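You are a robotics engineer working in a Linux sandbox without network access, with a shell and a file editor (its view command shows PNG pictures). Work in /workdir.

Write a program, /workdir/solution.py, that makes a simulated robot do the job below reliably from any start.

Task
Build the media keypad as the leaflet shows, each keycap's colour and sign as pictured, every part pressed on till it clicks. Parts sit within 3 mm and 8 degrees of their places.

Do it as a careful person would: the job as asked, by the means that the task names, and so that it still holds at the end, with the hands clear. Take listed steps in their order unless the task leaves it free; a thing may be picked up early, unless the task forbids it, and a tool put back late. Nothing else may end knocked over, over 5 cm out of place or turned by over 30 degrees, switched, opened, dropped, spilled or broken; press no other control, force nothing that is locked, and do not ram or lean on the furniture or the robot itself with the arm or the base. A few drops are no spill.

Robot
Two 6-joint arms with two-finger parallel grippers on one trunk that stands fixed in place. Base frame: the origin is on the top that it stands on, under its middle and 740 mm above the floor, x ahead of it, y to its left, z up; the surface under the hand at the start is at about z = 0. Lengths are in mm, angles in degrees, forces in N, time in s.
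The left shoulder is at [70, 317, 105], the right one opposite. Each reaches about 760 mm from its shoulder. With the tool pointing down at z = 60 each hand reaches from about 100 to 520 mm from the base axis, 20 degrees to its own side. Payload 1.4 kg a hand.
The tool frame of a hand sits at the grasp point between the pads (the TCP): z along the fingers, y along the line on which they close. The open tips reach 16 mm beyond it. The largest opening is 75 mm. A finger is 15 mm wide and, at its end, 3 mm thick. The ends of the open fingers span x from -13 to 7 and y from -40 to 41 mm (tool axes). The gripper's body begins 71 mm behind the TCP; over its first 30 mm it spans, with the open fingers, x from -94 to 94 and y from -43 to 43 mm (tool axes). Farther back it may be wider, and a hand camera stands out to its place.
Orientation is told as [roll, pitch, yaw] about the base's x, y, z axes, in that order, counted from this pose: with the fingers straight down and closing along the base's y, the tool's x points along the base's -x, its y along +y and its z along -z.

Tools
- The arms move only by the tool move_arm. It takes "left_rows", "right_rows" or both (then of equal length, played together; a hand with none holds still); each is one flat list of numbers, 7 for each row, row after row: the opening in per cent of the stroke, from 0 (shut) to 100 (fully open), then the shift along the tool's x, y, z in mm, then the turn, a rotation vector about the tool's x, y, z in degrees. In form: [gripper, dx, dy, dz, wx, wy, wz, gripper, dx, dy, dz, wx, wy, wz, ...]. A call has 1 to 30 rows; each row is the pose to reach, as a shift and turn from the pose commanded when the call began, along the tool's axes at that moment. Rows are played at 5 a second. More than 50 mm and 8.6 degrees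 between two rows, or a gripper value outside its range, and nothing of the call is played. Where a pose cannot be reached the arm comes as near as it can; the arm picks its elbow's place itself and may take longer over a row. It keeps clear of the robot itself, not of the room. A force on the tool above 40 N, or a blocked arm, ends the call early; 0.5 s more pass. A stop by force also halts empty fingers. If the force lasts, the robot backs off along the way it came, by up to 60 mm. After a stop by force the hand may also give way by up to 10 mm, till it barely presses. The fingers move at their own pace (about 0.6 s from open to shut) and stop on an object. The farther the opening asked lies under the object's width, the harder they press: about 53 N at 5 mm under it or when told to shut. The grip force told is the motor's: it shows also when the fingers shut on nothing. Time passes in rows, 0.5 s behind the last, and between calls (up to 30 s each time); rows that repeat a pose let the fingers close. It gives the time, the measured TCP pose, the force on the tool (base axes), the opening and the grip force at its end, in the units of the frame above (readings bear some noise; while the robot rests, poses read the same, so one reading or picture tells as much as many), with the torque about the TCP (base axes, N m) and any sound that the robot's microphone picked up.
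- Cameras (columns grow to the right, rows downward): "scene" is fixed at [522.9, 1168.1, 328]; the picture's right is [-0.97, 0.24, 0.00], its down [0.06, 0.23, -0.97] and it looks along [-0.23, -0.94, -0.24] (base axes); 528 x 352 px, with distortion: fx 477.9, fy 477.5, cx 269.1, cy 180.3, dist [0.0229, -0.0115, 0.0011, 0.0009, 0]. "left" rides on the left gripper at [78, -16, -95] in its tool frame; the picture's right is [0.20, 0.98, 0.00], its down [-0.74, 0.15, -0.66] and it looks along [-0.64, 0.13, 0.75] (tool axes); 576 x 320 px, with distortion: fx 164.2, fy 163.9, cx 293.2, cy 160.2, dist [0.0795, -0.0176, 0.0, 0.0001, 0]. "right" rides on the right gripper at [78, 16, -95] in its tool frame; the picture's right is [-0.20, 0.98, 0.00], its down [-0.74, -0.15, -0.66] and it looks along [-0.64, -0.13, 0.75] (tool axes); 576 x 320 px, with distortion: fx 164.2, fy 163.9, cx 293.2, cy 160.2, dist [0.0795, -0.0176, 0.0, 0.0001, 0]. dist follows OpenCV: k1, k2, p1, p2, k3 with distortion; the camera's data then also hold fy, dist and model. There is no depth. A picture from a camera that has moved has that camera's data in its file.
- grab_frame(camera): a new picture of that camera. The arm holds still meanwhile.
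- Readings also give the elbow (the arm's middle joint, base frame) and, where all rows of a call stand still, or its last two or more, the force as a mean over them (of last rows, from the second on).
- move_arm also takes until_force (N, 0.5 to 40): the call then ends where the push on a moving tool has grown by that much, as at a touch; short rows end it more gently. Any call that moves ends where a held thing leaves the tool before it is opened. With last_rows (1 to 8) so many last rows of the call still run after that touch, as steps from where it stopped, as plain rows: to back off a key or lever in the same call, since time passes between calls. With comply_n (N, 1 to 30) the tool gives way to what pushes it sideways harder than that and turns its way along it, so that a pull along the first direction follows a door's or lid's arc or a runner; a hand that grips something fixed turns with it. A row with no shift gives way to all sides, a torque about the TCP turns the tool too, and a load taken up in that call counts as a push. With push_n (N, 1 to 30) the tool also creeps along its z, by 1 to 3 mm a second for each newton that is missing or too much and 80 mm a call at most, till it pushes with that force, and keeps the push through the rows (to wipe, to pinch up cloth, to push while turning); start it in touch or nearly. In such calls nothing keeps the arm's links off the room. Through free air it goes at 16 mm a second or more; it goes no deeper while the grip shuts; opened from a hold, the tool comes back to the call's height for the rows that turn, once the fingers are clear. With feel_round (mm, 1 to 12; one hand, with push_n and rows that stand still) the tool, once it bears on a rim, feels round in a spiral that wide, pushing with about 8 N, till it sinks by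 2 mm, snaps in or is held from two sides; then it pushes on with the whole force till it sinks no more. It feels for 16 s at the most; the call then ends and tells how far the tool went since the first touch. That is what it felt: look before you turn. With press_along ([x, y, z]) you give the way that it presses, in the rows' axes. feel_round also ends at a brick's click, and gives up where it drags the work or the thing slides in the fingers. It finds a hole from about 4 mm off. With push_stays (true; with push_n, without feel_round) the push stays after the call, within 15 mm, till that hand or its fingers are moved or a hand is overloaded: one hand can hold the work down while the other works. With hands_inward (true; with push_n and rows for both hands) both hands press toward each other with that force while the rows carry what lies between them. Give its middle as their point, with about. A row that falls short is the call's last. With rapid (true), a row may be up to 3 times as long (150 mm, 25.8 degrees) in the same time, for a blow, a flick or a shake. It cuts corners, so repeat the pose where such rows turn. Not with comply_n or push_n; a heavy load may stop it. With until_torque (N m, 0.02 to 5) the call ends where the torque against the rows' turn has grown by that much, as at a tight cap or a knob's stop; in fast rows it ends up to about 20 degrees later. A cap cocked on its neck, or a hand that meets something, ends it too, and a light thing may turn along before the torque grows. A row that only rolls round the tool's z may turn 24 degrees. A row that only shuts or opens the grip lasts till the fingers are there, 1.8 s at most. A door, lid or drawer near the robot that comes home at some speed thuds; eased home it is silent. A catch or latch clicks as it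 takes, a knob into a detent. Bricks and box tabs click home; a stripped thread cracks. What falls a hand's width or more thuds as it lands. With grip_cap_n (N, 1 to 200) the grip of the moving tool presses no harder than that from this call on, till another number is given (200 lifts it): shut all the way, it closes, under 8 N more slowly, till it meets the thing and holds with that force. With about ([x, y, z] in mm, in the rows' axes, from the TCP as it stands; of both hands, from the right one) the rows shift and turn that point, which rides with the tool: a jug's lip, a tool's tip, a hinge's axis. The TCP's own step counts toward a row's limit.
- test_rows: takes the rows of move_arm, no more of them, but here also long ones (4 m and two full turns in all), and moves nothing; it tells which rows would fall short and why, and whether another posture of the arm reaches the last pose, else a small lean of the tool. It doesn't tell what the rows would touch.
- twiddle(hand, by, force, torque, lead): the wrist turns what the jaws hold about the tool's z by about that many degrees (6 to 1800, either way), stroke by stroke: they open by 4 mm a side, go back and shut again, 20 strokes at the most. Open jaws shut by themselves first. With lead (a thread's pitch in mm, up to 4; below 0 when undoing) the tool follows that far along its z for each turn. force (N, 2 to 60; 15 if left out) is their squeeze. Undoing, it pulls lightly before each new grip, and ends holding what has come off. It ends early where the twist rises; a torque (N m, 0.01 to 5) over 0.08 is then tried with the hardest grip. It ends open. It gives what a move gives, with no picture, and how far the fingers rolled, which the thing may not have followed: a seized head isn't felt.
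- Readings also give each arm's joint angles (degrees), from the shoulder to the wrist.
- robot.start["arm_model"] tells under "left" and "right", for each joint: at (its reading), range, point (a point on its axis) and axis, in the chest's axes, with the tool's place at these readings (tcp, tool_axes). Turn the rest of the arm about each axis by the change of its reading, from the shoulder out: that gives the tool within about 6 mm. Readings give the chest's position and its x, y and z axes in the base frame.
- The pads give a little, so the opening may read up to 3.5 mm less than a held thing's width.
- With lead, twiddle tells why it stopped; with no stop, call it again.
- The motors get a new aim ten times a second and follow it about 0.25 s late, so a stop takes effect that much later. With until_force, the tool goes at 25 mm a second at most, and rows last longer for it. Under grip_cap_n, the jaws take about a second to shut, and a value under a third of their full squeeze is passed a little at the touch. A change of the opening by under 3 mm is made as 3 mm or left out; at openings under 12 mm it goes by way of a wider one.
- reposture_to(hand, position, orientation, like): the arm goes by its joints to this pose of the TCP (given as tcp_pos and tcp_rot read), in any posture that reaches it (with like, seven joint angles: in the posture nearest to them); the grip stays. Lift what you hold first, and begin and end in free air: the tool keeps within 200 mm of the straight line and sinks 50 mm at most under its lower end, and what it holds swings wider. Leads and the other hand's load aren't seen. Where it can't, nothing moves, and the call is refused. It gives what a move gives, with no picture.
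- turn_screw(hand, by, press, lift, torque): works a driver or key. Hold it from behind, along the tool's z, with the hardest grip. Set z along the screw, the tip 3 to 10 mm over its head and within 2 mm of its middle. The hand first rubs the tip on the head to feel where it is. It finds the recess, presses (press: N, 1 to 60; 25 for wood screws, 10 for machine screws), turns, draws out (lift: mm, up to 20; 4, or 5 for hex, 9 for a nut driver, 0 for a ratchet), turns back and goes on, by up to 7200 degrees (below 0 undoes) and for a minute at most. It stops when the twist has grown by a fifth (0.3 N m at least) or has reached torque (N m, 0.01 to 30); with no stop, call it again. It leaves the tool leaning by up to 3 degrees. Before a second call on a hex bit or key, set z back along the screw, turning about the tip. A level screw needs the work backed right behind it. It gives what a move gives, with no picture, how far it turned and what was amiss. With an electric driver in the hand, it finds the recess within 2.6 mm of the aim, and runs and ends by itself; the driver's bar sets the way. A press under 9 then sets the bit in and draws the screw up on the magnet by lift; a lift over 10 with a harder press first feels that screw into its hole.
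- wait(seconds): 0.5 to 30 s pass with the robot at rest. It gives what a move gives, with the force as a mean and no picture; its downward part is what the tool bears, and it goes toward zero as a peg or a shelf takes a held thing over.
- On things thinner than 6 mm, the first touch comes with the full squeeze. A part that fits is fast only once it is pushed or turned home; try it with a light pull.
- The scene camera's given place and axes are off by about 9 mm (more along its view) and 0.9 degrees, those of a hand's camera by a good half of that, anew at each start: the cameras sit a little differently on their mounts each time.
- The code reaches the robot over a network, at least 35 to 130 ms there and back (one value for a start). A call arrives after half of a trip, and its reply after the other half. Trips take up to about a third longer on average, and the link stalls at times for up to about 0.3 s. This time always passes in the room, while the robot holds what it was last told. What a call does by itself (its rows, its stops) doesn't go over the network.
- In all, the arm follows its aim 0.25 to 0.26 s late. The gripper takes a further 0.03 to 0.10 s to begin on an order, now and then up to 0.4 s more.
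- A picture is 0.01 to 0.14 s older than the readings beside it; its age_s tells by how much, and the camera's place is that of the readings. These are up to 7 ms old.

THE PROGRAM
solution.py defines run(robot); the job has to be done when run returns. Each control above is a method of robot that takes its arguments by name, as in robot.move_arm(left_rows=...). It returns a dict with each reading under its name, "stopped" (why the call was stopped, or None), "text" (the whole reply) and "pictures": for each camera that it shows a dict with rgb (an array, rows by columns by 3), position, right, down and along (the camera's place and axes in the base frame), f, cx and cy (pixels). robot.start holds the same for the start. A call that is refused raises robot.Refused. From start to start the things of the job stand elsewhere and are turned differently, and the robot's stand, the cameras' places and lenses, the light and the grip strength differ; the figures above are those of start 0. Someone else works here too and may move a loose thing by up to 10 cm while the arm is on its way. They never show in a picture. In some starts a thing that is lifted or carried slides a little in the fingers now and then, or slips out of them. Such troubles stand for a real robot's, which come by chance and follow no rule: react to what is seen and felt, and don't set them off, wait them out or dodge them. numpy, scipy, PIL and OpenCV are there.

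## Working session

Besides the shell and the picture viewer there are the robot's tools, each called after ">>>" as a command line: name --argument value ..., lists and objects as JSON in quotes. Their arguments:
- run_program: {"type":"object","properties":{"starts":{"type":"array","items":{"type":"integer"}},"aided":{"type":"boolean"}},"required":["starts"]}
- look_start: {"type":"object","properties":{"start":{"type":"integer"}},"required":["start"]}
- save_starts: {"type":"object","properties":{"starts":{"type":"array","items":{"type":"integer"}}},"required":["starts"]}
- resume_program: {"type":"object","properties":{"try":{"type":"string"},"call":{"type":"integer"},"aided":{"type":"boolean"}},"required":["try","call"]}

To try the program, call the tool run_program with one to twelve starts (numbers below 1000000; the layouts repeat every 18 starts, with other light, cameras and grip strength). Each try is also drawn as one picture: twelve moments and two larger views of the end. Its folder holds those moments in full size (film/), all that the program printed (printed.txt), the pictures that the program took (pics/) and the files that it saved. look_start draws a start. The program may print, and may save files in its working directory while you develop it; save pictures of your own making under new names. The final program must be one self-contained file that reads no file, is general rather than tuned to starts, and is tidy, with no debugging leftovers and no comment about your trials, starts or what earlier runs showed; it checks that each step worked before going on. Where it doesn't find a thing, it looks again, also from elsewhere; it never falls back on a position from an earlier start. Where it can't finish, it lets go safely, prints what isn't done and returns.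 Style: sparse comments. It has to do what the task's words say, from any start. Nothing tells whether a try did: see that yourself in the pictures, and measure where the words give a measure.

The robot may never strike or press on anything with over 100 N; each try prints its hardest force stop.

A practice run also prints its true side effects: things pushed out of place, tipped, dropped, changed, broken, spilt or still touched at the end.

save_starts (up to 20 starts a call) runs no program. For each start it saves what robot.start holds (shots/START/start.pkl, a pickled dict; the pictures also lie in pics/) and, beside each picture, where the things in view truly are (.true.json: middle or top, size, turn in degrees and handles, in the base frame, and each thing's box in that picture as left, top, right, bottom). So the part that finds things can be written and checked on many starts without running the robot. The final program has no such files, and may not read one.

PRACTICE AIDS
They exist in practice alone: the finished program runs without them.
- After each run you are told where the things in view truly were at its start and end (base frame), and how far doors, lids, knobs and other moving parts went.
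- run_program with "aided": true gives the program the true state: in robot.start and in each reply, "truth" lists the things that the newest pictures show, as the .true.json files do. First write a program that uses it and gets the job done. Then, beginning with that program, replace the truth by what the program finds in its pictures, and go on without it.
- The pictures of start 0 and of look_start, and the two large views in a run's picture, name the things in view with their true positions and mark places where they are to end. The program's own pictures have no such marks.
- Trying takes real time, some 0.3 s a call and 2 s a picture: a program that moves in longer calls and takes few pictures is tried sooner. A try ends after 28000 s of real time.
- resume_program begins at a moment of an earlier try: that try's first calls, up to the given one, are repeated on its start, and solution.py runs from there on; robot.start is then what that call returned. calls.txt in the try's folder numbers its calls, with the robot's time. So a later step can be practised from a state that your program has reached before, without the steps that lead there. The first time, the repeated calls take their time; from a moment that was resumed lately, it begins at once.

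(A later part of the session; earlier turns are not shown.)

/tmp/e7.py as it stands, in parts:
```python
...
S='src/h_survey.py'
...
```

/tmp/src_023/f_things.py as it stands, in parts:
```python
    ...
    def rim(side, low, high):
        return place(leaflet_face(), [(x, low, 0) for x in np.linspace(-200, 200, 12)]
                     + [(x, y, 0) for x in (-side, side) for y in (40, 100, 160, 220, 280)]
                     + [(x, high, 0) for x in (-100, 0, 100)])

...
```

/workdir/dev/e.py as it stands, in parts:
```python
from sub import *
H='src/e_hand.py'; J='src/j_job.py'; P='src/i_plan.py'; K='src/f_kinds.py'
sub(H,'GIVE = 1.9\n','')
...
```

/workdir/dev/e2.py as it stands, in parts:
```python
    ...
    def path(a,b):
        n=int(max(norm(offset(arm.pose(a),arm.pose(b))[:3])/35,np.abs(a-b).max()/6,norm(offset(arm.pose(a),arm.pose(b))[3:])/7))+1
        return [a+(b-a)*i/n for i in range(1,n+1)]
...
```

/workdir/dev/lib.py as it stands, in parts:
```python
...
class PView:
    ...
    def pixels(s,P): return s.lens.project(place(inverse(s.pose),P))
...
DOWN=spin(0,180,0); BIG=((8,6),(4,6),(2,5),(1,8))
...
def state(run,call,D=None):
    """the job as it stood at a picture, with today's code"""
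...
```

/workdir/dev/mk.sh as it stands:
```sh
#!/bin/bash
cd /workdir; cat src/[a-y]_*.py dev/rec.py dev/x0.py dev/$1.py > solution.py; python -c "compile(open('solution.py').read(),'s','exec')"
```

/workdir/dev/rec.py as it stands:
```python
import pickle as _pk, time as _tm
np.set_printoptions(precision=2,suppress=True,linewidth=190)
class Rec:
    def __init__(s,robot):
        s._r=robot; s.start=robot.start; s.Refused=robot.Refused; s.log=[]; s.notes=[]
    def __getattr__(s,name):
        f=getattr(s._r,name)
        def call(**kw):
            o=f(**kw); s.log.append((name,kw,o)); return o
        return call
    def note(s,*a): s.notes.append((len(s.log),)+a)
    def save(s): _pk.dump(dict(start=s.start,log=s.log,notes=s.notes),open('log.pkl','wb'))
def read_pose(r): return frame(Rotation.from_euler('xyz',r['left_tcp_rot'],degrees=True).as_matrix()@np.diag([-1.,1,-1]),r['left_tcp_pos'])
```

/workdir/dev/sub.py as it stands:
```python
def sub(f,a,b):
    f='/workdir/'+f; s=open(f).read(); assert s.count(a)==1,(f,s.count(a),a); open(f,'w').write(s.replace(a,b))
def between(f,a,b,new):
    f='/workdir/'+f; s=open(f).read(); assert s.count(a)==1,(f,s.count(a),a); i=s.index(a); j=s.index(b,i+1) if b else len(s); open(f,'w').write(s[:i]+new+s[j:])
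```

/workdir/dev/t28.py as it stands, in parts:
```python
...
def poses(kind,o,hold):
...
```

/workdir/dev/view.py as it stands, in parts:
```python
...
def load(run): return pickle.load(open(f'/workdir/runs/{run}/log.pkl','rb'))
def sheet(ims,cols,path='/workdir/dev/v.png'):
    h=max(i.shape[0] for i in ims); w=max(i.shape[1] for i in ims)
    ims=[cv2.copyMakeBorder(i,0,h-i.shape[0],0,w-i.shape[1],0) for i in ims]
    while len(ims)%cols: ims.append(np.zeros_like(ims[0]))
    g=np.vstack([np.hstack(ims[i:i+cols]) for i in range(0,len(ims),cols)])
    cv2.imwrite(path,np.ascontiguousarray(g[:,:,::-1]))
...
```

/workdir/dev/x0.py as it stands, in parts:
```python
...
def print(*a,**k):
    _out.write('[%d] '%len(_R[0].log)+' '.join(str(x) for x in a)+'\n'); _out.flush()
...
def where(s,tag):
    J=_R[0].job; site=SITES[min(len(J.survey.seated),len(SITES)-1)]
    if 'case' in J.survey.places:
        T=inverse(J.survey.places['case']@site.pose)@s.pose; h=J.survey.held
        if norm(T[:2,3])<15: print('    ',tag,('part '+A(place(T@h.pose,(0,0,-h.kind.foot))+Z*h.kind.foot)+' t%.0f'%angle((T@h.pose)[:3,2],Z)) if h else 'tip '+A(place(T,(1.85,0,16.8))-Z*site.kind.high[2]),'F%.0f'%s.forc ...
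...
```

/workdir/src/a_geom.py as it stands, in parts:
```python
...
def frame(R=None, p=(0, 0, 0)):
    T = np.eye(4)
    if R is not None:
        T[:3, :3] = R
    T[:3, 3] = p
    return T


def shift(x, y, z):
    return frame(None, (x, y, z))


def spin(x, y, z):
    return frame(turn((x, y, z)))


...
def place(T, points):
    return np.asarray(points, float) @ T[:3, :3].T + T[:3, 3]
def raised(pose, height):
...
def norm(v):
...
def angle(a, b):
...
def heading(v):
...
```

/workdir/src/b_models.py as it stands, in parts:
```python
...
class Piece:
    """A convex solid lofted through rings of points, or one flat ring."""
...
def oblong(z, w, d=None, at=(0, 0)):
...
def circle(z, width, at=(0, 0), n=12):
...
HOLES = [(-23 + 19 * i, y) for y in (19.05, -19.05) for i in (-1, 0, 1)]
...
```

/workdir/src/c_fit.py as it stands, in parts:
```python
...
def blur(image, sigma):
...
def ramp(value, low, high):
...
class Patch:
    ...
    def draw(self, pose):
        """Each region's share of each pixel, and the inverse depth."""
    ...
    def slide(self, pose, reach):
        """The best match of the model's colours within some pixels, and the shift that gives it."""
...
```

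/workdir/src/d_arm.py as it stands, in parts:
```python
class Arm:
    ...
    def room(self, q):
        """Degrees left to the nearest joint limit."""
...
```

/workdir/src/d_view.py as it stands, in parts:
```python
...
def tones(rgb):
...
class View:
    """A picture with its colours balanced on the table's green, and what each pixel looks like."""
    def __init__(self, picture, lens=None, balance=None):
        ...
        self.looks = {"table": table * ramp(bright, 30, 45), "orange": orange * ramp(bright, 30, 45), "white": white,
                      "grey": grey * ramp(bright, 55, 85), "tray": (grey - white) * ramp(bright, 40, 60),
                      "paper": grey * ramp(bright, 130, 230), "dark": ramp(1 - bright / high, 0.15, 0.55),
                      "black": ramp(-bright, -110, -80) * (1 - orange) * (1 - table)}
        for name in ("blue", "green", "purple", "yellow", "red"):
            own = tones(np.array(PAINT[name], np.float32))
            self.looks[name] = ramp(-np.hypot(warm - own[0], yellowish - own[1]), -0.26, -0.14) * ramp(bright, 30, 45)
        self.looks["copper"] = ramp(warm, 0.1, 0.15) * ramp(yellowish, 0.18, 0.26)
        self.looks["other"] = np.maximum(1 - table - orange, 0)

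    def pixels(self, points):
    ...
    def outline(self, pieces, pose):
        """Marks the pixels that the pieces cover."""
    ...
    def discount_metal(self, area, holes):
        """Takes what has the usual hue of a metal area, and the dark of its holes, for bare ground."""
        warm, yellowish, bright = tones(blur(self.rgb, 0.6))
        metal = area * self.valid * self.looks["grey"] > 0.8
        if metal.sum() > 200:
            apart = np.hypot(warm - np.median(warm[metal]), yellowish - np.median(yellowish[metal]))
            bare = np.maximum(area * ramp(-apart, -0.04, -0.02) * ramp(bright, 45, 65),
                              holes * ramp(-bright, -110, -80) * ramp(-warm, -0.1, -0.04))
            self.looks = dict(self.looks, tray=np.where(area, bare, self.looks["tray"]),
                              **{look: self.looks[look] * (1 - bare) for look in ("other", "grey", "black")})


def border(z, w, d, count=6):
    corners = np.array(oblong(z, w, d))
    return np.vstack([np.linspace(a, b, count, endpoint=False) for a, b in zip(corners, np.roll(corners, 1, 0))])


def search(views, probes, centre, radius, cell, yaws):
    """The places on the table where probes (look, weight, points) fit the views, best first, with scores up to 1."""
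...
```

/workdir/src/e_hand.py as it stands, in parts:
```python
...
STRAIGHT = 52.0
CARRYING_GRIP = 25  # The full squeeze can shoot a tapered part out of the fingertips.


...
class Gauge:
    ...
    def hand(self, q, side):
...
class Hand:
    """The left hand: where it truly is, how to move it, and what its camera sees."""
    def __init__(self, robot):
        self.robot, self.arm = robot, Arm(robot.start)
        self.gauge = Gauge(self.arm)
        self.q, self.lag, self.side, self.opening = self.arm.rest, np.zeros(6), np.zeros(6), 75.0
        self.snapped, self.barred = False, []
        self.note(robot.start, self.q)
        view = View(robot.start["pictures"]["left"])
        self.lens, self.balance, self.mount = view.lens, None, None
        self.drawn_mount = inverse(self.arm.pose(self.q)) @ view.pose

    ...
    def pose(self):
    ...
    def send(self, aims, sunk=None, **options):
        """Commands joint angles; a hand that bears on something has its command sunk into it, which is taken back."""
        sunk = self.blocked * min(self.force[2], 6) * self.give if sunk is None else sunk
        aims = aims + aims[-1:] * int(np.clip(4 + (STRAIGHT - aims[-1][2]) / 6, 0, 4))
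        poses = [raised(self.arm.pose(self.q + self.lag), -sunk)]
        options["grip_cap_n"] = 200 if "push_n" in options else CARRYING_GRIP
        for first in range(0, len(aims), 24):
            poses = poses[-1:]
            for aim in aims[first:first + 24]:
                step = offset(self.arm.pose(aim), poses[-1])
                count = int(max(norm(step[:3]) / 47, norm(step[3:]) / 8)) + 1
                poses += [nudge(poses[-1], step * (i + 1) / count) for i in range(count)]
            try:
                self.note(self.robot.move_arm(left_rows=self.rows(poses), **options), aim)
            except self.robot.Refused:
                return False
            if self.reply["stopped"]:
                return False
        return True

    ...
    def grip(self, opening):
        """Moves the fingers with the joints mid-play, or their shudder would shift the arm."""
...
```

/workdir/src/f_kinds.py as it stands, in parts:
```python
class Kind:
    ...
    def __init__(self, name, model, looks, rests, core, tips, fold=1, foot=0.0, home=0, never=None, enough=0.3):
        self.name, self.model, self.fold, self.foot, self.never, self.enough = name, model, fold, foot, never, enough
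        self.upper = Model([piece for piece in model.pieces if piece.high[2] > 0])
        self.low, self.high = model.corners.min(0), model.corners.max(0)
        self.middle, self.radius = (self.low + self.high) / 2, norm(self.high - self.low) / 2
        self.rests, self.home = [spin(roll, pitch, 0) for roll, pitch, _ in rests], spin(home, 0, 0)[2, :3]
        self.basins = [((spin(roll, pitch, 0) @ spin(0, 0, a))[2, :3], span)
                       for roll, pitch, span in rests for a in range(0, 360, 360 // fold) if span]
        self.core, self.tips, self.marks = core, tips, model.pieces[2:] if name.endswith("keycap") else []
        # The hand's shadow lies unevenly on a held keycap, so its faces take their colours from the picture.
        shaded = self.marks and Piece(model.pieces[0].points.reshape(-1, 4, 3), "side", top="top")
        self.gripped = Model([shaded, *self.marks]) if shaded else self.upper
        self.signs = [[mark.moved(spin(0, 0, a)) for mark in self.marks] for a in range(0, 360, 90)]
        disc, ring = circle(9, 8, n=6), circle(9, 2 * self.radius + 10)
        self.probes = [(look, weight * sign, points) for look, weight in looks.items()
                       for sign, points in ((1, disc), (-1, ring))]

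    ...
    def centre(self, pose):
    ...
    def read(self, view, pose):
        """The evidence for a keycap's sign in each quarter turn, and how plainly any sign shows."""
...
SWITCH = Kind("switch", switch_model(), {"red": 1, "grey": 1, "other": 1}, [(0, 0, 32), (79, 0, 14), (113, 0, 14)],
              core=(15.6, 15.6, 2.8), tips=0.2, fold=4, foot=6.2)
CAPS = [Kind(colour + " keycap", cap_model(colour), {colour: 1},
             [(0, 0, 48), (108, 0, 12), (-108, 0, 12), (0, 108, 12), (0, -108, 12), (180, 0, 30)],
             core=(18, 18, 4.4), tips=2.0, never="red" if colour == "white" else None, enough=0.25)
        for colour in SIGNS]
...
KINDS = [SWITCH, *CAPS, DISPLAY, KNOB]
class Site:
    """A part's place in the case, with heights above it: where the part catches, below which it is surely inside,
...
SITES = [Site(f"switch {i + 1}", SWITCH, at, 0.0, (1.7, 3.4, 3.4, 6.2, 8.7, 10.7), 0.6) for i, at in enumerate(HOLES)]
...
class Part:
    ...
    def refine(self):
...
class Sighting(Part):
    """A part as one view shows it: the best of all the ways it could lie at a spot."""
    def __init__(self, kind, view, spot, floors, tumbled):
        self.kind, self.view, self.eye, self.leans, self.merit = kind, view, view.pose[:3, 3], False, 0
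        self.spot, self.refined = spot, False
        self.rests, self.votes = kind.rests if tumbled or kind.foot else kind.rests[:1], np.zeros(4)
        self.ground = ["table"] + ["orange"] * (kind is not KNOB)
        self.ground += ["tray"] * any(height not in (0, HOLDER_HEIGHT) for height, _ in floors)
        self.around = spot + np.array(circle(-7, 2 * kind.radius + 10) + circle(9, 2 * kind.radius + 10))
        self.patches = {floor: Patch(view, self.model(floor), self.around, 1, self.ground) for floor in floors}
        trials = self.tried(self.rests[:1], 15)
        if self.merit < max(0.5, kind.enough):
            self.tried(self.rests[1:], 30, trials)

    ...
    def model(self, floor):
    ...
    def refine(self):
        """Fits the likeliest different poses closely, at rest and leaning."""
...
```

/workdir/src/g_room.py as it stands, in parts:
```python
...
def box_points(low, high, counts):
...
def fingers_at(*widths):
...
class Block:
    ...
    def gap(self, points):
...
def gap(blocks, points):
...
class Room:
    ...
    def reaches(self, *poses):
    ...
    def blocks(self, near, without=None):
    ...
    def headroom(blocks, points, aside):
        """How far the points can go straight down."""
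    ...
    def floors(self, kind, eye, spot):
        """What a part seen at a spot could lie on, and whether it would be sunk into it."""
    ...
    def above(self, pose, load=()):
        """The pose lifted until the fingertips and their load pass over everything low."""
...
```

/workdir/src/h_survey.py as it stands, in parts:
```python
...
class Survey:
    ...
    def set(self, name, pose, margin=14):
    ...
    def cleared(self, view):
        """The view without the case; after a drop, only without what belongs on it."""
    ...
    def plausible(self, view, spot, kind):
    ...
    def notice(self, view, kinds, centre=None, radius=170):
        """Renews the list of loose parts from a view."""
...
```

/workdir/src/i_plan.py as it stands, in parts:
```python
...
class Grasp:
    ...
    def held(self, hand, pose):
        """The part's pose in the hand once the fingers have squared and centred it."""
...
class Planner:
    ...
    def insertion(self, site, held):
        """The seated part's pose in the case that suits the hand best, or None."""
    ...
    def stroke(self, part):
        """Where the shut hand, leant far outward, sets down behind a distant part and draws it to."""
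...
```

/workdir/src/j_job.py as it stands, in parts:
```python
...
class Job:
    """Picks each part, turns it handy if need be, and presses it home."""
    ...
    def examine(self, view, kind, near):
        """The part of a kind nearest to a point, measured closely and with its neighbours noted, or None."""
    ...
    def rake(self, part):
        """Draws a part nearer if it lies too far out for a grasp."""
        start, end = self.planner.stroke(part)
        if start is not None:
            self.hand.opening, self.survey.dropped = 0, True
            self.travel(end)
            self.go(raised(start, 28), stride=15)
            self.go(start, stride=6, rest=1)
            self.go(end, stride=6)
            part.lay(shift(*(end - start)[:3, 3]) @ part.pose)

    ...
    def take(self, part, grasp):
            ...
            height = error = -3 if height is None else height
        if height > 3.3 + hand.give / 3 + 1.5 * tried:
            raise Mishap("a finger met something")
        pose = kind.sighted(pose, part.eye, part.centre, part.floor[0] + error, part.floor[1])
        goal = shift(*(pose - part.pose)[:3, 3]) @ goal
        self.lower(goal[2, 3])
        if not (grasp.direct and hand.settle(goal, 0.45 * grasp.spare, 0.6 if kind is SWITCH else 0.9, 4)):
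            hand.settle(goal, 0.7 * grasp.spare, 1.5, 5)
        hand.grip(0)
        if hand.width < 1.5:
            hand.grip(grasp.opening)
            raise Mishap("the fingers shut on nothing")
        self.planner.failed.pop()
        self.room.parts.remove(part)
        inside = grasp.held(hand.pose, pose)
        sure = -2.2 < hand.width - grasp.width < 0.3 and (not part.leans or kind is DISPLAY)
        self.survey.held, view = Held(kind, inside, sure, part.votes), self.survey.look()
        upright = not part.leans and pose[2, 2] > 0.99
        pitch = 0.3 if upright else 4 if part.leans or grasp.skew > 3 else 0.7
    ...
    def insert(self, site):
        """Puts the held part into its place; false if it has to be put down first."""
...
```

```bash
cd /workdir && grep -H "slipped out" runs/0{2[3-9],3[0-2],3[6-8],4[24]}_*/out.txt | cut -c6-70; python - <<'E'
import sys,glob; sys.path.insert(0,'dev')
import view as V, numpy as np, collections
H=collections.Counter()
for d in sorted(glob.glob('runs/04[24]_*')):
    D=V.load(d[5:]); L=[(i+1,k,o) for i,(n,k,o) in enumerate(D['log']) if n=='move_arm']
    for a,b in zip(L,L[1:]):
        (c,k,o),(c2,k2,o2)=a,b
        if k['left_rows'][0]==0 and k2['left_rows'][0]==0 and o['left_width']>5:
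            if k['grip_cap_n']==25:
                H[int(o['left_grip_force']//3*3)]+=1
                if k2['grip_cap_n']==25 and (o['left_grip_force']>25 or abs(o2['left_width']-o['left_width'])>0.35): print(d[5:],c,o['left_width'],o['left_grip_force'],'->',o2['left_width'],o2['left_grip_force']) if H['p']<40 else 0; H['p']+=1
            elif k2['grip_cap_n']==25 and H['q']<5: H['q']+=1; print('   200->25',o['left_width'],o['left_grip_force'],'->',o2['left_width'],o2['left_grip_force'])
print(H)
E
```

```text
023_start111/out.txt:[181] switch 3: it slipped out; trying again
030_start157/out.txt:[79] switch 2: it slipped out; trying again
030_start157/out.txt:[344] switch 5: it slipped out; trying again
036_start194/out.txt:[614] display: it slipped out; trying again
038_start251/out.txt:[68] switch 1: it slipped out; trying again
038_start262/out.txt:[177] switch 4: it slipped out; trying again
042_start270/out.txt:[168] switch 3: it slipped out; trying again
044_start269/out.txt:[254] switch 4: it slipped out; trying again
044_start291/out.txt:[622] white keycap: it slipped out; trying a
044_start293/out.txt:[420] green keycap: it slipped out; trying a
042_start269 31 14.5 26.5 -> 14.5 26.7
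042_start269 33 14.5 26.7 -> 14.5 27.1
042_start269 34 14.5 27.1 -> 14.5 26.2
042_start269 35 14.5 26.2 -> 14.5 27.1
042_start269 36 14.5 27.1 -> 14.5 27.4
042_start269 201 14.9 21.8 -> 14.5 21.9
042_start269 247 14.5 21.0 -> 11.2 0.0
042_start269 248 11.2 0.0 -> 3.0 38.3
042_start269 335 14.9 21.5 -> 14.5 21.8
042_start270 103 14.4 25.8 -> 14.4 26.3
042_start270 105 14.4 26.3 -> 14.4 26.5
042_start270 106 14.4 26.5 -> 14.4 25.9
042_start270 108 14.4 25.9 -> 14.4 26.2
042_start270 109 14.4 26.2 -> 14.4 27.0
042_start270 110 14.4 27.0 -> 14.4 26.1
042_start270 111 14.4 26.1 -> 14.4 25.8
042_start270 112 14.4 25.8 -> 14.4 25.8
042_start270 114 14.4 25.8 -> 14.4 25.5
042_start270 115 14.4 25.5 -> 14.4 25.7
042_start270 116 14.4 25.7 -> 14.4 26.2
042_start270 142 14.8 21.1 -> 14.4 26.2
042_start270 144 14.4 26.2 -> 14.4 25.9
042_start270 145 14.4 25.9 -> 14.4 26.0
042_start270 146 14.4 26.0 -> 14.4 25.8
042_start270 147 14.4 25.8 -> 14.4 25.4
042_start270 148 14.4 25.4 -> 14.4 25.6
042_start270 149 14.4 25.6 -> 14.4 26.1
042_start270 166 14.8 21.0 -> 0.0 13.9
042_start270 184 14.8 25.6 -> 14.8 25.5
042_start270 185 14.8 25.5 -> 14.8 26.2
042_start270 186 14.8 26.2 -> 14.8 26.3
042_start270 187 14.8 26.3 -> 14.8 26.2
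042_start270 188 14.8 26.2 -> 14.8 26.2
042_start270 252 14.4 25.5 -> 14.4 25.8
042_start270 254 14.4 25.8 -> 14.4 25.6
042_start270 255 14.4 25.6 -> 14.4 25.6
042_start270 256 14.4 25.6 -> 14.4 25.4
042_start270 257 14.4 25.4 -> 14.4 25.2
042_start270 258 14.4 25.2 -> 14.4 25.7
042_start270 293 14.8 20.9 -> 14.4 20.7
   200->25 17.2 52.5 -> 17.2 27.8
   200->25 17.2 53.1 -> 17.2 27.8
   200->25 17.2 53.4 -> 17.2 27.8
   200->25 17.2 53.1 -> 17.2 28.1
   200->25 17.2 52.7 -> 17.2 28.4
Counter({21: 2635, 24: 756, 'p': 733, 18: 415, 27: 131, 'q': 5, 0: 2})
```

```bash
cd /workdir && cat > dev/t94.py <<'E'
from lib import *
for c in (8,16,24):
    J,v=state('045_start269',c); H=J.hand; R=J.room
    p=J.examine(v,SWITCH,np.array([714,545,8.]))
    print(c,[(x.kind.name,x.centre.round().tolist(),round(2*x.block.half[2])) for x in R.parts if x.centre[0]>450],[ (b.pose[:2,3].round().tolist(),b.half.round().tolist()) for b in R.blocks(p.centre,p)])
    s=J.planner.stroke(p); print(s[0] is not None and (s[0][:3,3],s[1][:3,3]))
    spot=p.centre*(1,1,0); blocks=R.blocks(p.centre,p); facing=shift(*spot)@spin(0,0,heading(spot-R.arm.root))
    points = np.vstack([fingers_at(0), box_points((-94, -43, -101), (94, 43, -71), (9, 2, 2))])
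    for lean in (45,50,55):
        path=[facing@shift(x,0,0) for x in np.linspace(0,-40,6)]; beyond=facing[:3,:3]@X*0.7*SWITCH.radius
        att=frame(facing[:3,:3])@spin(0,-lean,0)@spin(0,0,90)@DOWN@shift(-1.85,0,-16.8); poses=[shift(*s[:3,3]+beyond)@att for s in path]
        print(lean,[round(b.gap([s[:3,3] for s in path])) for b in blocks],[round(R.headroom(blocks,place(q,points),4),1) for q in poses],[R.reaches(q) for q in (poses[0],raised(poses[0],28),R.above(poses[-1]))])
E
python dev/t94.py
```

```text
8 [('switch', [715.0, 545.0, 8.0], 16), ('white keycap', [730.0, 553.0, 5.0], 10), ('display', [454.0, 421.0, 10.0], 20)] [([730.0, 553.0], [9.0, 9.0, 5.0]), ([531.0, 498.0], [102.0, 50.0, 6.0])]
False
45 [7, 38] [-11.9, -10.6, -2.0, -2.0, -2.0, -2.0] [True, False, True]
50 [7, 38] [-12.1, -10.7, -2.1, -2.1, -2.1, -2.1] [True, True, True]
55 [7, 38] [-12.2, -10.8, -2.3, -2.3, -2.3, -2.3] [True, True, True]
16 [('switch', [714.0, 545.0, 8.0], 16), ('white keycap', [730.0, 553.0, 5.0], 10), ('display', [454.0, 421.0, 10.0], 20)] [([730.0, 553.0], [9.0, 9.0, 5.0]), ([529.0, 500.0], [102.0, 50.0, 6.0])]
False
45 [7, 40] [-11.9, -9.9, -2.0, -2.0, -2.0, -2.0] [True, False, True]
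50 [7, 40] [-12.1, -9.9, -2.1, -2.1, -2.1, -2.1] [True, True, True]
55 [7, 40] [-12.2, -9.9, -2.3, -2.3, -2.3, -2.3] [True, True, True]
24 [('switch', [714.0, 545.0, 8.0], 16), ('display', [454.0, 421.0, 10.0], 20)] [([529.0, 500.0], [102.0, 50.0, 6.0])]
(array([713.08, 555.46,  10.8 ]), array([662.19, 493.73,  10.8 ]))
45 [41] [-2.0, -2.0, -2.0, -2.0, -2.0, -2.0] [True, False, True]
50 [41] [-2.1, -2.1, -2.1, -2.1, -2.1, -2.1] [True, True, True]
55 [41] [-2.3, -2.3, -2.3, -2.3, -2.3, -2.3] [True, True, True]
```

```bash
cd /workdir && python - <<'E'
import sys; sys.path.insert(0,'dev')
from sub import sub
sub('src/j_job.py','''        start, end = self.planner.stroke(part)
''','''        self.room.parts = [other for other in self.room.parts if other is part or norm(other.centre - part.centre) > 35]
        start, end = self.planner.stroke(part)
''')
sub('src/e_hand.py','''CARRYING_GRIP = 25  # The full squeeze can shoot a tapered part out of the fingertips.
''','''FULL_GRIP, LIGHT_GRIP = 200, 25
''')
sub('src/e_hand.py','''200 if "push_n" in options else CARRYING_GRIP''','''FULL_GRIP if "push_n" in options else self.squeeze''')
sub('src/e_hand.py','''        self.snapped, self.barred = False, []
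''','''        self.snapped, self.barred, self.squeeze = False, [], FULL_GRIP
''')
sub('src/j_job.py','''        hand.grip(0)
        if hand.width < 1.5:
''','''        # The full squeeze can shoot a switch out of the fingertips by its tapered top.
        hand.squeeze = LIGHT_GRIP if kind is SWITCH else FULL_GRIP
        hand.grip(0)
        if hand.width < 1.5:
''')
E
cat > dev/t95.py <<'E'
from lib import *
import re
K=[k for k in KINDS if k.name.startswith('white')][0]
for d in sorted(glob.glob('/workdir/runs/03[678]_*')+glob.glob('/workdir/runs/04[24]_*')):
    run=d.split('/')[-1]
    if not os.path.exists(d+'/out.txt'): continue
    t=open(d+'/out.txt').read()
    m=re.search(r'== white.*?\[(\d+)\]   examine \[([-\d. ]+)\] y(-?\d+) t0[^\n]*fl\(4.0[^\n]*\n\[\d+\]   grasp',t,re.S)
    if not m: continue
    c=int(m.group(1)); J,v=state(run,c); S=J.survey; ctr=np.array(m.group(2).split(),float)
    pose=spin(0,0,int(m.group(3))); pose=shift(*ctr-K.centre(pose))@pose
    warm,yel,br=tones(blur(v.rgb,0.6)); tray=v.outline([Piece([oblong(0,230,130),oblong(9,230,130)],'mask')],S.places['tray'])
    metal=tray*v.valid*v.looks['grey']>0.8; mw,my=np.median(warm[metal]),np.median(yel[metal])
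    cap=cv2.erode(v.outline(K.model.pieces[:1],pose),np.ones((3,3),np.uint8))>0; cap&=v.valid>0; cap&=br>0.6*np.median(br[cap])
    oth=metal&(cv2.dilate(np.uint8(cap),np.ones((15,15),np.uint8))==0)&(cv2.erode(tray,np.ones((15,15),np.uint8))>0); hi=oth&(v.looks['white']>0.5)
    f=lambda m:'w %+.3f y %+.3f'%(np.median(warm[m])-mw,np.median(yel[m])-my) if m.sum()>5 else '-'
    print(run[4:],'cap',f(cap),'| metal sd w %.3f y %.3f'%(1.48*np.median(abs(warm[oth]-mw)),1.48*np.median(abs(yel[oth]-my))),'y95 %.3f'%np.percentile(yel[oth]-my,95),'| highlights',f(hi))
E
python dev/t95.py
```

```text
start193 cap w +0.004 y +0.022 | metal sd w 0.006 y 0.009 y95 0.018 | highlights -
start194 cap w +0.011 y +0.027 | metal sd w 0.005 y 0.006 y95 0.013 | highlights w +0.003 y +0.004
start195 cap w +0.006 y +0.021 | metal sd w 0.004 y 0.004 y95 0.020 | highlights w -0.000 y -0.006
start196 cap w +0.010 y +0.024 | metal sd w 0.005 y 0.006 y95 0.019 | highlights w +0.003 y +0.002
start197 cap w +0.011 y +0.027 | metal sd w 0.004 y 0.005 y95 0.011 | highlights w +0.004 y +0.005
start201 cap w +0.005 y +0.017 | metal sd w 0.005 y 0.007 y95 0.010 | highlights w -0.004 y -0.006
start223 cap w +0.014 y +0.034 | metal sd w 0.004 y 0.006 y95 0.015 | highlights w -0.000 y -0.001
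start230 cap w +0.007 y +0.028 | metal sd w 0.003 y 0.004 y95 0.010 | highlights w +0.002 y +0.002
start231 cap w +0.004 y +0.017 | metal sd w 0.004 y 0.005 y95 0.025 | highlights w -0.003 y -0.006
start232 cap w +0.009 y +0.025 | metal sd w 0.005 y 0.005 y95 0.015 | highlights w +0.005 y +0.002
start233 cap w +0.010 y +0.027 | metal sd w 0.004 y 0.004 y95 0.008 | highlights w +0.001 y -0.001
start234 cap w +0.008 y +0.025 | metal sd w 0.003 y 0.005 y95 0.010 | highlights -
start236 cap w +0.010 y +0.027 | metal sd w 0.004 y 0.005 y95 0.013 | highlights w -0.000 y -0.003
start238 cap w +0.012 y +0.028 | metal sd w 0.003 y 0.005 y95 0.010 | highlights w +0.004 y +0.007
start240 cap w +0.010 y +0.025 | metal sd w 0.004 y 0.005 y95 0.013 | highlights w +0.004 y +0.000
start256 cap w +0.013 y +0.027 | metal sd w 0.004 y 0.006 y95 0.011 | highlights w +0.005 y +0.001
start257 cap w +0.009 y +0.027 | metal sd w 0.005 y 0.006 y95 0.012 | highlights w +0.002 y +0.002
start260 cap w +0.012 y +0.031 | metal sd w 0.006 y 0.007 y95 0.010 | highlights w -0.000 y +0.003
start261 cap w +0.006 y +0.024 | metal sd w 0.003 y 0.005 y95 0.014 | highlights w +0.002 y +0.000
start262 cap w +0.012 y +0.030 | metal sd w 0.005 y 0.006 y95 0.015 | highlights w +0.003 y +0.001
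start263 cap w +0.010 y +0.026 | metal sd w 0.004 y 0.006 y95 0.012 | highlights w +0.005 y +0.004
start266 cap w +0.009 y +0.028 | metal sd w 0.003 y 0.004 y95 0.009 | highlights w +0.003 y +0.002
start270 cap w +0.010 y +0.023 | metal sd w 0.005 y 0.005 y95 0.012 | highlights w -0.002 y -0.004
start271 cap w +0.008 y +0.025 | metal sd w 0.003 y 0.004 y95 0.006 | highlights -
start273 cap w +0.011 y +0.029 | metal sd w 0.005 y 0.006 y95 0.008 | highlights w -0.009 y -0.018
start276 cap w +0.009 y +0.024 | metal sd w 0.003 y 0.004 y95 0.015 | highlights w +0.003 y +0.004
start277 cap w +0.013 y +0.033 | metal sd w 0.008 y 0.010 y95 0.014 | highlights w -0.009 y -0.012
start282 cap w +0.002 y +0.018 | metal sd w 0.004 y 0.006 y95 0.010 | highlights -
start284 cap w +0.007 y +0.012 | metal sd w 0.005 y 0.008 y95 0.008 | highlights w -0.008 y -0.015
start269 cap w +0.010 y +0.024 | metal sd w 0.003 y 0.006 y95 0.011 | highlights w +0.002 y -0.000
start290 cap w +0.011 y +0.028 | metal sd w 0.004 y 0.006 y95 0.013 | highlights w +0.004 y +0.002
start291 cap w +0.007 y +0.027 | metal sd w 0.006 y 0.007 y95 0.013 | highlights w -0.001 y -0.000
start292 cap w +0.009 y +0.026 | metal sd w 0.003 y 0.004 y95 0.011 | highlights w +0.003 y +0.006
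start293 cap w +0.010 y +0.026 | metal sd w 0.004 y 0.005 y95 0.012 | highlights w +0.003 y +0.002
start294 cap w +0.011 y +0.028 | metal sd w 0.003 y 0.005 y95 0.011 | highlights w +0.004 y +0.004
start295 cap w +0.003 y +0.022 | metal sd w 0.007 y 0.009 y95 0.020 | highlights w -0.009 y -0.005
start296 cap w +0.013 y +0.036 | metal sd w 0.003 y 0.003 y95 0.007 | highlights w -0.001 y -0.003
```

```bash
cd /workdir && cat > dev/t96.py <<'E'
from lib import *
import re,multiprocessing as mp
K=[k for k in KINDS if k.name.startswith('white')][0]
OLD=View.discount_metal
def NEW(self, area, holes):
    warm, yellowish, bright = tones(blur(self.rgb, 0.6))
    metal = area * self.valid * self.looks["grey"] > 0.8
    if metal.sum() > 200:
        warm_by, yellow_by = warm - np.median(warm[metal]), yellowish - np.median(yellowish[metal])
        ivory = self.looks["white"] * ramp(yellow_by, 0.005, 0.015)
        bare = np.maximum(area * ramp(-np.hypot(warm_by, yellow_by), -0.04, -0.02) * ramp(bright, 45, 65) * (1 - ivory),
                          holes * ramp(-bright, -110, -80) * ramp(-warm, -0.1, -0.04))
        self.looks = dict(self.looks, tray=np.where(area, bare, self.looks["tray"]),
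                          **{look: self.looks[look] * (1 - bare) for look in ("other", "grey", "black", "white")})
def job(a):
    run,c,near,mode=a; out=[]; D=V.load(run)
    for f in (OLD,NEW):
        View.discount_metal=f
        J,v=state(run,c,D); S=J.survey; S.dropped=True; S.room.parts=[]
        if mode=='true':
            S.seated=SITES[:11]; ps=[p for p in S.notice(v,[K],near,55)]; p=min(ps,key=lambda p:norm(p.centre-near),default=None)
            out.append('%.2f/%.2f'%(p.merit,p.refine().merit) if p and norm((p.centre-near)[:2])<20 else '   -     ')
            out.append('+%d'%sum(norm((q.centre-near)[:2])>20 for q in ps))
        else:
            ps=S.notice(v,[K]); out.append('%d(%d)'%(len(ps),sum(p.refine().merit>0.08 for p in ps)))
    return run[4:],c,mode,out
A=[('044_start291',c,np.array([155,117,12.]),'true') for c in (630,635,639,644,717,720)]
A+=[('044_start291',c,None,'false') for c in (624,626,649,651,655,657,661,663,665,667,669,673)]
for d in sorted(glob.glob('/workdir/runs/038_*')+glob.glob('/workdir/runs/04[24]_*')):
    run=d.split('/')[-1]
    if not os.path.exists(d+'/out.txt'): continue
    t=open(d+'/out.txt').read()
    m=re.search(r'== white.*?\[(\d+)\]   examine \[([-\d. ]+)\] y(-?\d+) t0[^\n]*fl\(4.0[^\n]*\n\[\d+\]   grasp',t,re.S)
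    if m: A.append((run,int(m.group(1)),np.array(m.group(2).split(),float),'true'))
if __name__=='__main__':
  with mp.Pool(4) as P:
    for r in P.imap(job,A): print(*r[:3],*r[3])
E
nproc; time python dev/t96.py
```

```text
2
start291 630 true    -      +0    -      +0
start291 635 true 0.50/0.25 +0 0.53/0.27 +0
start291 639 true 0.49/0.11 +0 0.52/0.14 +0
start291 644 true 0.42/0.09 +0 0.49/0.30 +0
start291 717 true 0.30/0.04 +0 0.60/0.21 +0
start291 720 true 0.37/0.21 +0 0.55/0.19 +0
start291 624 false 1(0) 1(0)
start291 626 false 0(0) 1(0)
start291 649 false 1(1) 1(1)
start291 651 false 1(0) 1(0)
start291 655 false 1(1) 1(1)
start291 657 false 1(1) 1(1)
start291 661 false 0(0) 0(0)
start291 663 false 0(0) 0(0)
start291 665 false 2(1) 1(1)
start291 667 false 0(0) 0(0)
start291 669 false 0(0) 0(0)
start291 673 false 0(0) 0(0)
start256 583 true 0.33/0.28 +0 0.72/0.66 +0
start257 600 true 0.29/0.25 +0 0.73/0.70 +0
start260 505 true 0.55/0.38 +0 0.62/0.63 +0
start261 531 true    -      +0 0.63/0.53 +0
start262 517 true 0.44/0.42 +0 0.77/0.74 +0
start263 630 true    -      +0 0.72/0.67 +0
start266 551 true 0.30/0.22 +0 0.71/0.66 +0
start270 609 true    -      +0 0.68/0.61 +0
start271 545 true    -      +0 0.73/0.70 +0
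start273 577 true    -      +0 0.42/0.40 +0
start276 543 true    -      +0 0.64/0.60 +1
start277 553 true 0.41/0.41 +0 0.68/0.69 +0
start282 578 true    -      +0 0.52/0.50 +0
start284 584 true    -      +1    -      +0
start269 590 true    -      +0 0.68/0.64 +0
start290 581 true 0.37/0.34 +0 0.83/0.80 +0
start291 608 true 0.35/0.28 +0 0.76/0.77 +0
start292 604 true    -      +0 0.71/0.66 +0
start293 564 true    -      +0 0.68/0.63 +0
start294 552 true 0.34/0.35 +0 0.81/0.82 +0
start295 522 true    -      +0 0.74/0.69 +0
start296 566 true 0.51/0.50 +0 0.82/0.81 +0
real	0m50.092s
user	1m34.806s
sys	0m2.957s
```

```bash
cd /workdir && python - <<'E'
import sys; sys.path.insert(0,'dev')
from sub import sub,between
between('src/d_view.py','''            apart = np.hypot(warm - np.median''','''

def border''','''            warmer, yellower = warm - np.median(warm[metal]), yellowish - np.median(yellowish[metal])
            ivory = self.looks["white"] * ramp(yellower, 0.005, 0.015)
            bare = np.maximum(area * ramp(-np.hypot(warmer, yellower), -0.04, -0.02) * ramp(bright, 45, 65) * (1 - ivory),
                              holes * ramp(-bright, -110, -80) * ramp(-warm, -0.1, -0.04))
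            self.looks = dict(self.looks, tray=np.where(area, bare, self.looks["tray"]),
                              **{look: self.looks[look] * (1 - bare) for look in ("other", "grey", "black", "white")})
''')
sub('src/d_view.py','''            bare = np.maximum(area * ramp(-np.hypot(warmer, yellower), -0.04, -0.02) * ramp(bright, 45, 65) * (1 - ivory),
                              holes * ramp(-bright, -110, -80) * ramp(-warm, -0.1, -0.04))
''','''            bare = area * ramp(-np.hypot(warmer, yellower), -0.04, -0.02) * ramp(bright, 45, 65) * (1 - ivory)
            bare = np.maximum(bare, holes * ramp(-bright, -110, -80) * ramp(-warm, -0.1, -0.04))
''')
E
sed -n '/def discount_metal/,/^def border/p' src/d_view.py; awk 'length>120{print FILENAME": "FNR}' src/*.py
cat > dev/t97.py <<'E'
from lib import *
import re,multiprocessing as mp
# every part's last look before its grasp, judged as after a drop
def job(run):
    t=open(f'/workdir/runs/{run}/out.txt').read(); D=V.load(run); out=[]
    for i,blk in enumerate(re.split(r'\] == ',t)[1:]):
        m=re.search(r'\[(\d+)\]   examine \[([-\d. ]+)\][^\n]*\n\[\d+\]   grasp',blk)
        if not m or i in(1,2,3,4): continue
        K=SITES[i].kind; near=np.array(m.group(2).split(),float)
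        J,v=state(run,int(m.group(1)),D); S=J.survey; S.dropped=True; S.room.parts=[]
        p=J.examine(v,K,near)
        out.append(K.name[:2]+(' %.2f%s'%(p.merit,'T' if K.marks and p.pose[2,2]<0.9 else ' ') if p and norm((p.centre-near)[:2])<8 else ' --- ' if not p else ' far '))
    return run[4:],out
if __name__=='__main__':
  with mp.Pool(2) as P:
    for r,o in P.imap(job,[d.split('/')[-1] for d in sorted(glob.glob('/workdir/runs/04[24]_*'))]): print(r,*o)
E
time python dev/t97.py
```

```text
    def discount_metal(self, area, holes):
        """Takes what has the usual hue of a metal area, and the dark of its holes, for bare ground."""
        warm, yellowish, bright = tones(blur(self.rgb, 0.6))
        metal = area * self.valid * self.looks["grey"] > 0.8
        if metal.sum() > 200:
            warmer, yellower = warm - np.median(warm[metal]), yellowish - np.median(yellowish[metal])
            ivory = self.looks["white"] * ramp(yellower, 0.005, 0.015)
            bare = area * ramp(-np.hypot(warmer, yellower), -0.04, -0.02) * ramp(bright, 45, 65) * (1 - ivory)
            bare = np.maximum(bare, holes * ramp(-bright, -110, -80) * ramp(-warm, -0.1, -0.04))
            self.looks = dict(self.looks, tray=np.where(area, bare, self.looks["tray"]),
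                              **{look: self.looks[look] * (1 - bare) for look in ("other", "grey", "black", "white")})


def border(z, w, d, count=6):
start269 sw 0.68 
start270 sw 0.72  sw 0.74  bl 0.86  gr 0.64  pu 0.94  ye 0.78  re 0.77  wh 0.61  di 0.58  kn --- 
start271 sw 0.82  sw 0.53  bl 0.88  gr 0.64  pu 0.90  ye 0.73  re 0.73  wh 0.70  di 0.59  kn 0.74 
start273 sw 0.70  sw 0.69  bl 0.68  gr 0.46  pu 0.56  ye 0.48  re 0.66  wh 0.40  di 0.36  kn --- 
start276 sw 0.73  sw 0.75  bl 0.66  gr 0.64  pu 0.93  ye 0.79  re 0.70  wh 0.60  di 0.62  kn 0.73 
start277 sw 0.72  sw 0.79  bl 0.68  gr 0.66  pu 0.62  ye 0.75  re 0.75  wh 0.69  di 0.63  kn --- 
start282 sw 0.76  sw 0.80  bl 0.89  gr 0.62  pu 0.94  ye 0.72  re 0.74  wh 0.50  di 0.64  kn 0.71 
start284 sw 0.68  sw 0.72  bl 0.63  gr 0.68  pu 0.74  ye 0.78  re 0.80  wh ---  di 0.67  kn --- 
start269 sw 0.67  sw 0.69  bl 0.87  gr 0.66  pu 0.93  ye 0.75  re 0.74  wh 0.64  di 0.53  kn 0.84 
start290 sw 0.67  sw 0.74  bl 0.88  gr 0.66  pu 0.95  ye 0.81  re 0.80  wh 0.80  di 0.73  kn --- 
start291 sw 0.75  sw 0.72  bl 0.60  gr 0.55  pu 0.92  ye 0.81  re 0.74  wh 0.77  di 0.59  kn 0.81 
start292 sw 0.76  sw 0.49  bl 0.87  gr 0.66  pu 0.93  ye 0.81  re 0.70  wh 0.66  di 0.54  kn 0.66 
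start293 sw 0.73  sw 0.69  bl 0.65  gr 0.64  pu 0.92  ye 0.85  re 0.75  wh 0.63  di 0.75  kn 0.85 
start294 sw 0.69  sw 0.63  bl 0.89  gr 0.69  pu ---  ye 0.84  re 0.79  wh 0.82  di 0.88  kn 0.86 
start295 sw 0.74  sw 0.59  bl 0.37  gr 0.53  pu 0.60  ye 0.53  re 0.59  wh 0.69  di 0.53  kn 0.74 
start296 sw 0.65  sw 0.63  bl 0.59  gr 0.57  pu 0.82  ye 0.74  re 0.74  wh 0.81  di 0.76  kn --- 
real	3m15.900s
user	6m5.145s
sys	0m1.199s
```

```bash
cd /workdir && cat > dev/t98.py <<'E'
from lib import *
import re
ims=[]
for run,i in [('042_start270',13),('042_start273',13),('042_start277',13),('042_start284',13),('044_start290',13),('044_start296',13),('044_start292',13),('044_start294',8),('042_start284',11)]:
    t=open(f'/workdir/runs/{run}/out.txt').read(); blk=re.split(r'\] == ',t)[1:][i]
    m=re.search(r'\[(\d+)\]   examine \[([-\d. ]+)\][^\n]*\n\[\d+\]   grasp',blk); K=SITES[i].kind; near=np.array(m.group(2).split(),float); D=V.load(run)
    col=[]
    for dr in (False,True):
        J,v=state(run,int(m.group(1)),D); S=J.survey; S.dropped=dr; view=S.cleared(v); eye=v.pose[:3,3]
        sc,pose=next(search([view],K.probes,near,15,2.5,[0])); spot=pose[:3,3]+9*Z
        p=Sighting(K,view,spot,S.room.floors(K,eye,spot),dr); m0=p.merit
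        pt=p.patches[p.floor]; cov=1-pt.draw(p.pose)[1]; rim=(blur(cov,3.0)>0.03)&(blur(cov,1.0)<0.03)&pt.valid
        own=pt.slide(p.pose,0)[0]/((cov*(0.3+0.7*pt.valid)).sum()+5); rm=(1-pt.bare)[rim].sum()/(rim.sum()+1)
        p.refine(); print(run,K.name,dr,'hit %.2f'%sc,'plaus',S.plausible(view,spot,K),'merit %.2f own %.2f rim %.2f refined %.2f'%(m0,own,rm,p.merit),'tilt %d'%angle(p.pose[:3,2],Z))
        u=view.pixels(spot).astype(int); sl=np.s_[max(u[1]-30,0):u[1]+30,max(u[0]-30,0):u[0]+30]
        col+=[view.rgb[sl]]*(not dr)+[np.dstack([view.looks['tray'][sl]*255]*3)]
    ims.append(cv2.resize(np.vstack(col).clip(0,255).astype(np.uint8),None,fx=3,fy=3,interpolation=0))
V.sheet(ims,9)
E
python dev/t98.py
```

```text
042_start270 knob False hit 1.00 plaus True merit 0.72 own 0.85 rim 0.13 refined 0.77 tilt 0
042_start270 knob True hit 1.00 plaus True merit 0.55 own 0.84 rim 0.28 refined 0.58 tilt 0
042_start273 knob False hit 1.00 plaus True merit 0.91 own 0.97 rim 0.05 refined 0.89 tilt 0
042_start273 knob True hit 1.00 plaus True merit 0.28 own 0.97 rim 0.68 refined 0.28 tilt 0
042_start277 knob False hit 1.00 plaus True merit 0.78 own 0.92 rim 0.15 refined 0.76 tilt 0
042_start277 knob True hit 1.00 plaus True merit 0.50 own 0.91 rim 0.41 refined 0.51 tilt 0
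042_start284 knob False hit 1.00 plaus True merit 0.74 own 0.90 rim 0.17 refined 0.76 tilt 0
042_start284 knob True hit 1.00 plaus True merit 0.58 own 0.90 rim 0.31 refined 0.55 tilt 0
044_start290 knob False hit 1.00 plaus True merit 0.79 own 0.93 rim 0.14 refined 0.81 tilt 0
044_start290 knob True hit 1.00 plaus True merit 0.58 own 0.91 rim 0.33 refined 0.58 tilt 0
044_start296 knob False hit 1.00 plaus True merit 0.64 own 0.86 rim 0.22 refined 0.69 tilt 0
044_start296 knob True hit 1.00 plaus True merit 0.51 own 0.85 rim 0.34 refined 0.49 tilt 0
044_start292 knob False hit 1.00 plaus True merit 0.80 own 0.91 rim 0.12 refined 0.78 tilt 0
044_start292 knob True hit 1.00 plaus True merit 0.65 own 0.91 rim 0.26 refined 0.66 tilt 0
044_start294 purple keycap False hit 0.87 plaus True merit 0.37 own 0.61 rim 0.24 refined 0.38 tilt 0
044_start294 purple keycap True hit 0.87 plaus True merit 0.14 own 0.64 rim 0.51 refined 0.19 tilt 0
042_start284 white keycap False hit 0.83 plaus True merit 0.54 own 0.60 rim 0.06 refined 0.53 tilt 0
042_start284 white keycap True hit 0.65 plaus True merit 0.19 own 0.39 rim 0.20 refined 0.17 tilt 0
```

View /workdir/dev/v.png

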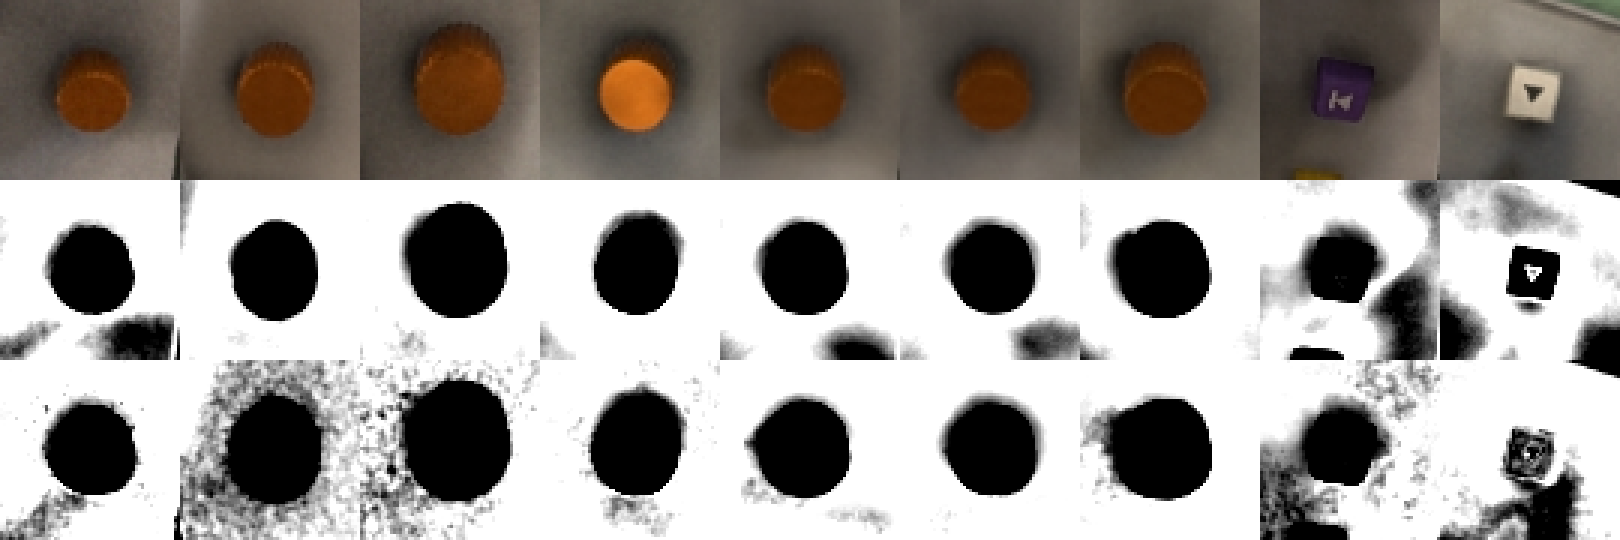

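```bash
cd /workdir && python - <<'E'
import sys; sys.path.insert(0,'dev')
from sub import sub,between
sub('src/d_view.py','''        self.looks["other"] = np.maximum(1 - table - orange, 0)
''','''        self.looks["other"], self.looks["dull"] = np.maximum(1 - table - orange, 0), self.looks["tray"]
''')
sub('src/d_view.py','''            self.looks = dict(self.looks, tray=np.where(area, bare, self.looks["tray"]),
                              **{look''','''            self.looks = dict(self.looks, tray=np.where(area, bare, self.looks["tray"]),
                              dull=np.maximum(bare, self.looks["dull"]),
                              **{look''')
sub('src/f_kinds.py','''        self.ground += ["tray"] * any(''','''        self.ground += [kind.metal] * any(''')
sub('src/f_kinds.py','''        disc, ring = circle(9, 8, n=6)''','''        self.metal = "tray" if looks.keys() & {"grey", "white", "black"} else "dull"
        disc, ring = circle(9, 8, n=6)''')
E
python dev/t98.py | grep True.hit
```

```text
042_start270 knob True hit 1.00 plaus True merit 0.73 own 0.85 rim 0.12 refined 0.77 tilt 0
042_start273 knob True hit 1.00 plaus True merit 0.91 own 0.97 rim 0.05 refined 0.89 tilt 0
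042_start277 knob True hit 1.00 plaus True merit 0.78 own 0.92 rim 0.15 refined 0.76 tilt 0
042_start284 knob True hit 1.00 plaus True merit 0.74 own 0.90 rim 0.17 refined 0.76 tilt 0
044_start290 knob True hit 1.00 plaus True merit 0.79 own 0.93 rim 0.14 refined 0.81 tilt 0
044_start296 knob True hit 1.00 plaus True merit 0.64 own 0.86 rim 0.22 refined 0.69 tilt 0
044_start292 knob True hit 1.00 plaus True merit 0.80 own 0.91 rim 0.12 refined 0.78 tilt 0
044_start294 purple keycap True hit 0.87 plaus True merit 0.37 own 0.61 rim 0.24 refined 0.38 tilt 0
042_start284 white keycap True hit 0.65 plaus True merit 0.19 own 0.39 rim 0.20 refined 0.17 tilt 0
```

```bash
cd /workdir && cat > dev/f8.py <<'E'
_rng=np.random.default_rng(); _done=set()
_caps=[CAPS[5],CAPS[int(_rng.integers(5))]]
SITES[:]=SITES[:2]+[Site(k.name,k,at,6.6,(1.0,1.9,5.5,3.7,11.5,13.5),0.8) for k,at in zip(_caps,HOLES)]+SITES[12:]
_ins=Job.insert; _rows=Hand.rows; _arm=[False]
def ins(s,site):
    if site.name not in _done and s.survey.held.sure and s.planner.insertion(site,s.survey.held.pose) is not None: _done.add(site.name); _arm[0]=True
    return _ins(s,site)
Job.insert=ins
def rows(h,poses):
    r=_rows(h,poses); n=len(r)//7
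    if _arm[0] and n>=5:
        _arm[0]=False; k=int(_rng.integers(0,n-1)); print('DROP in row',k,'of',n)
        r+=r[-7:]*5
        for i in range(k,k+2): r[7*i]=(h.width+14)/0.75
    return r
Hand.rows=rows
def work(job): job.work()
E
dev/mk.sh f8
```

```text
(no output)
```

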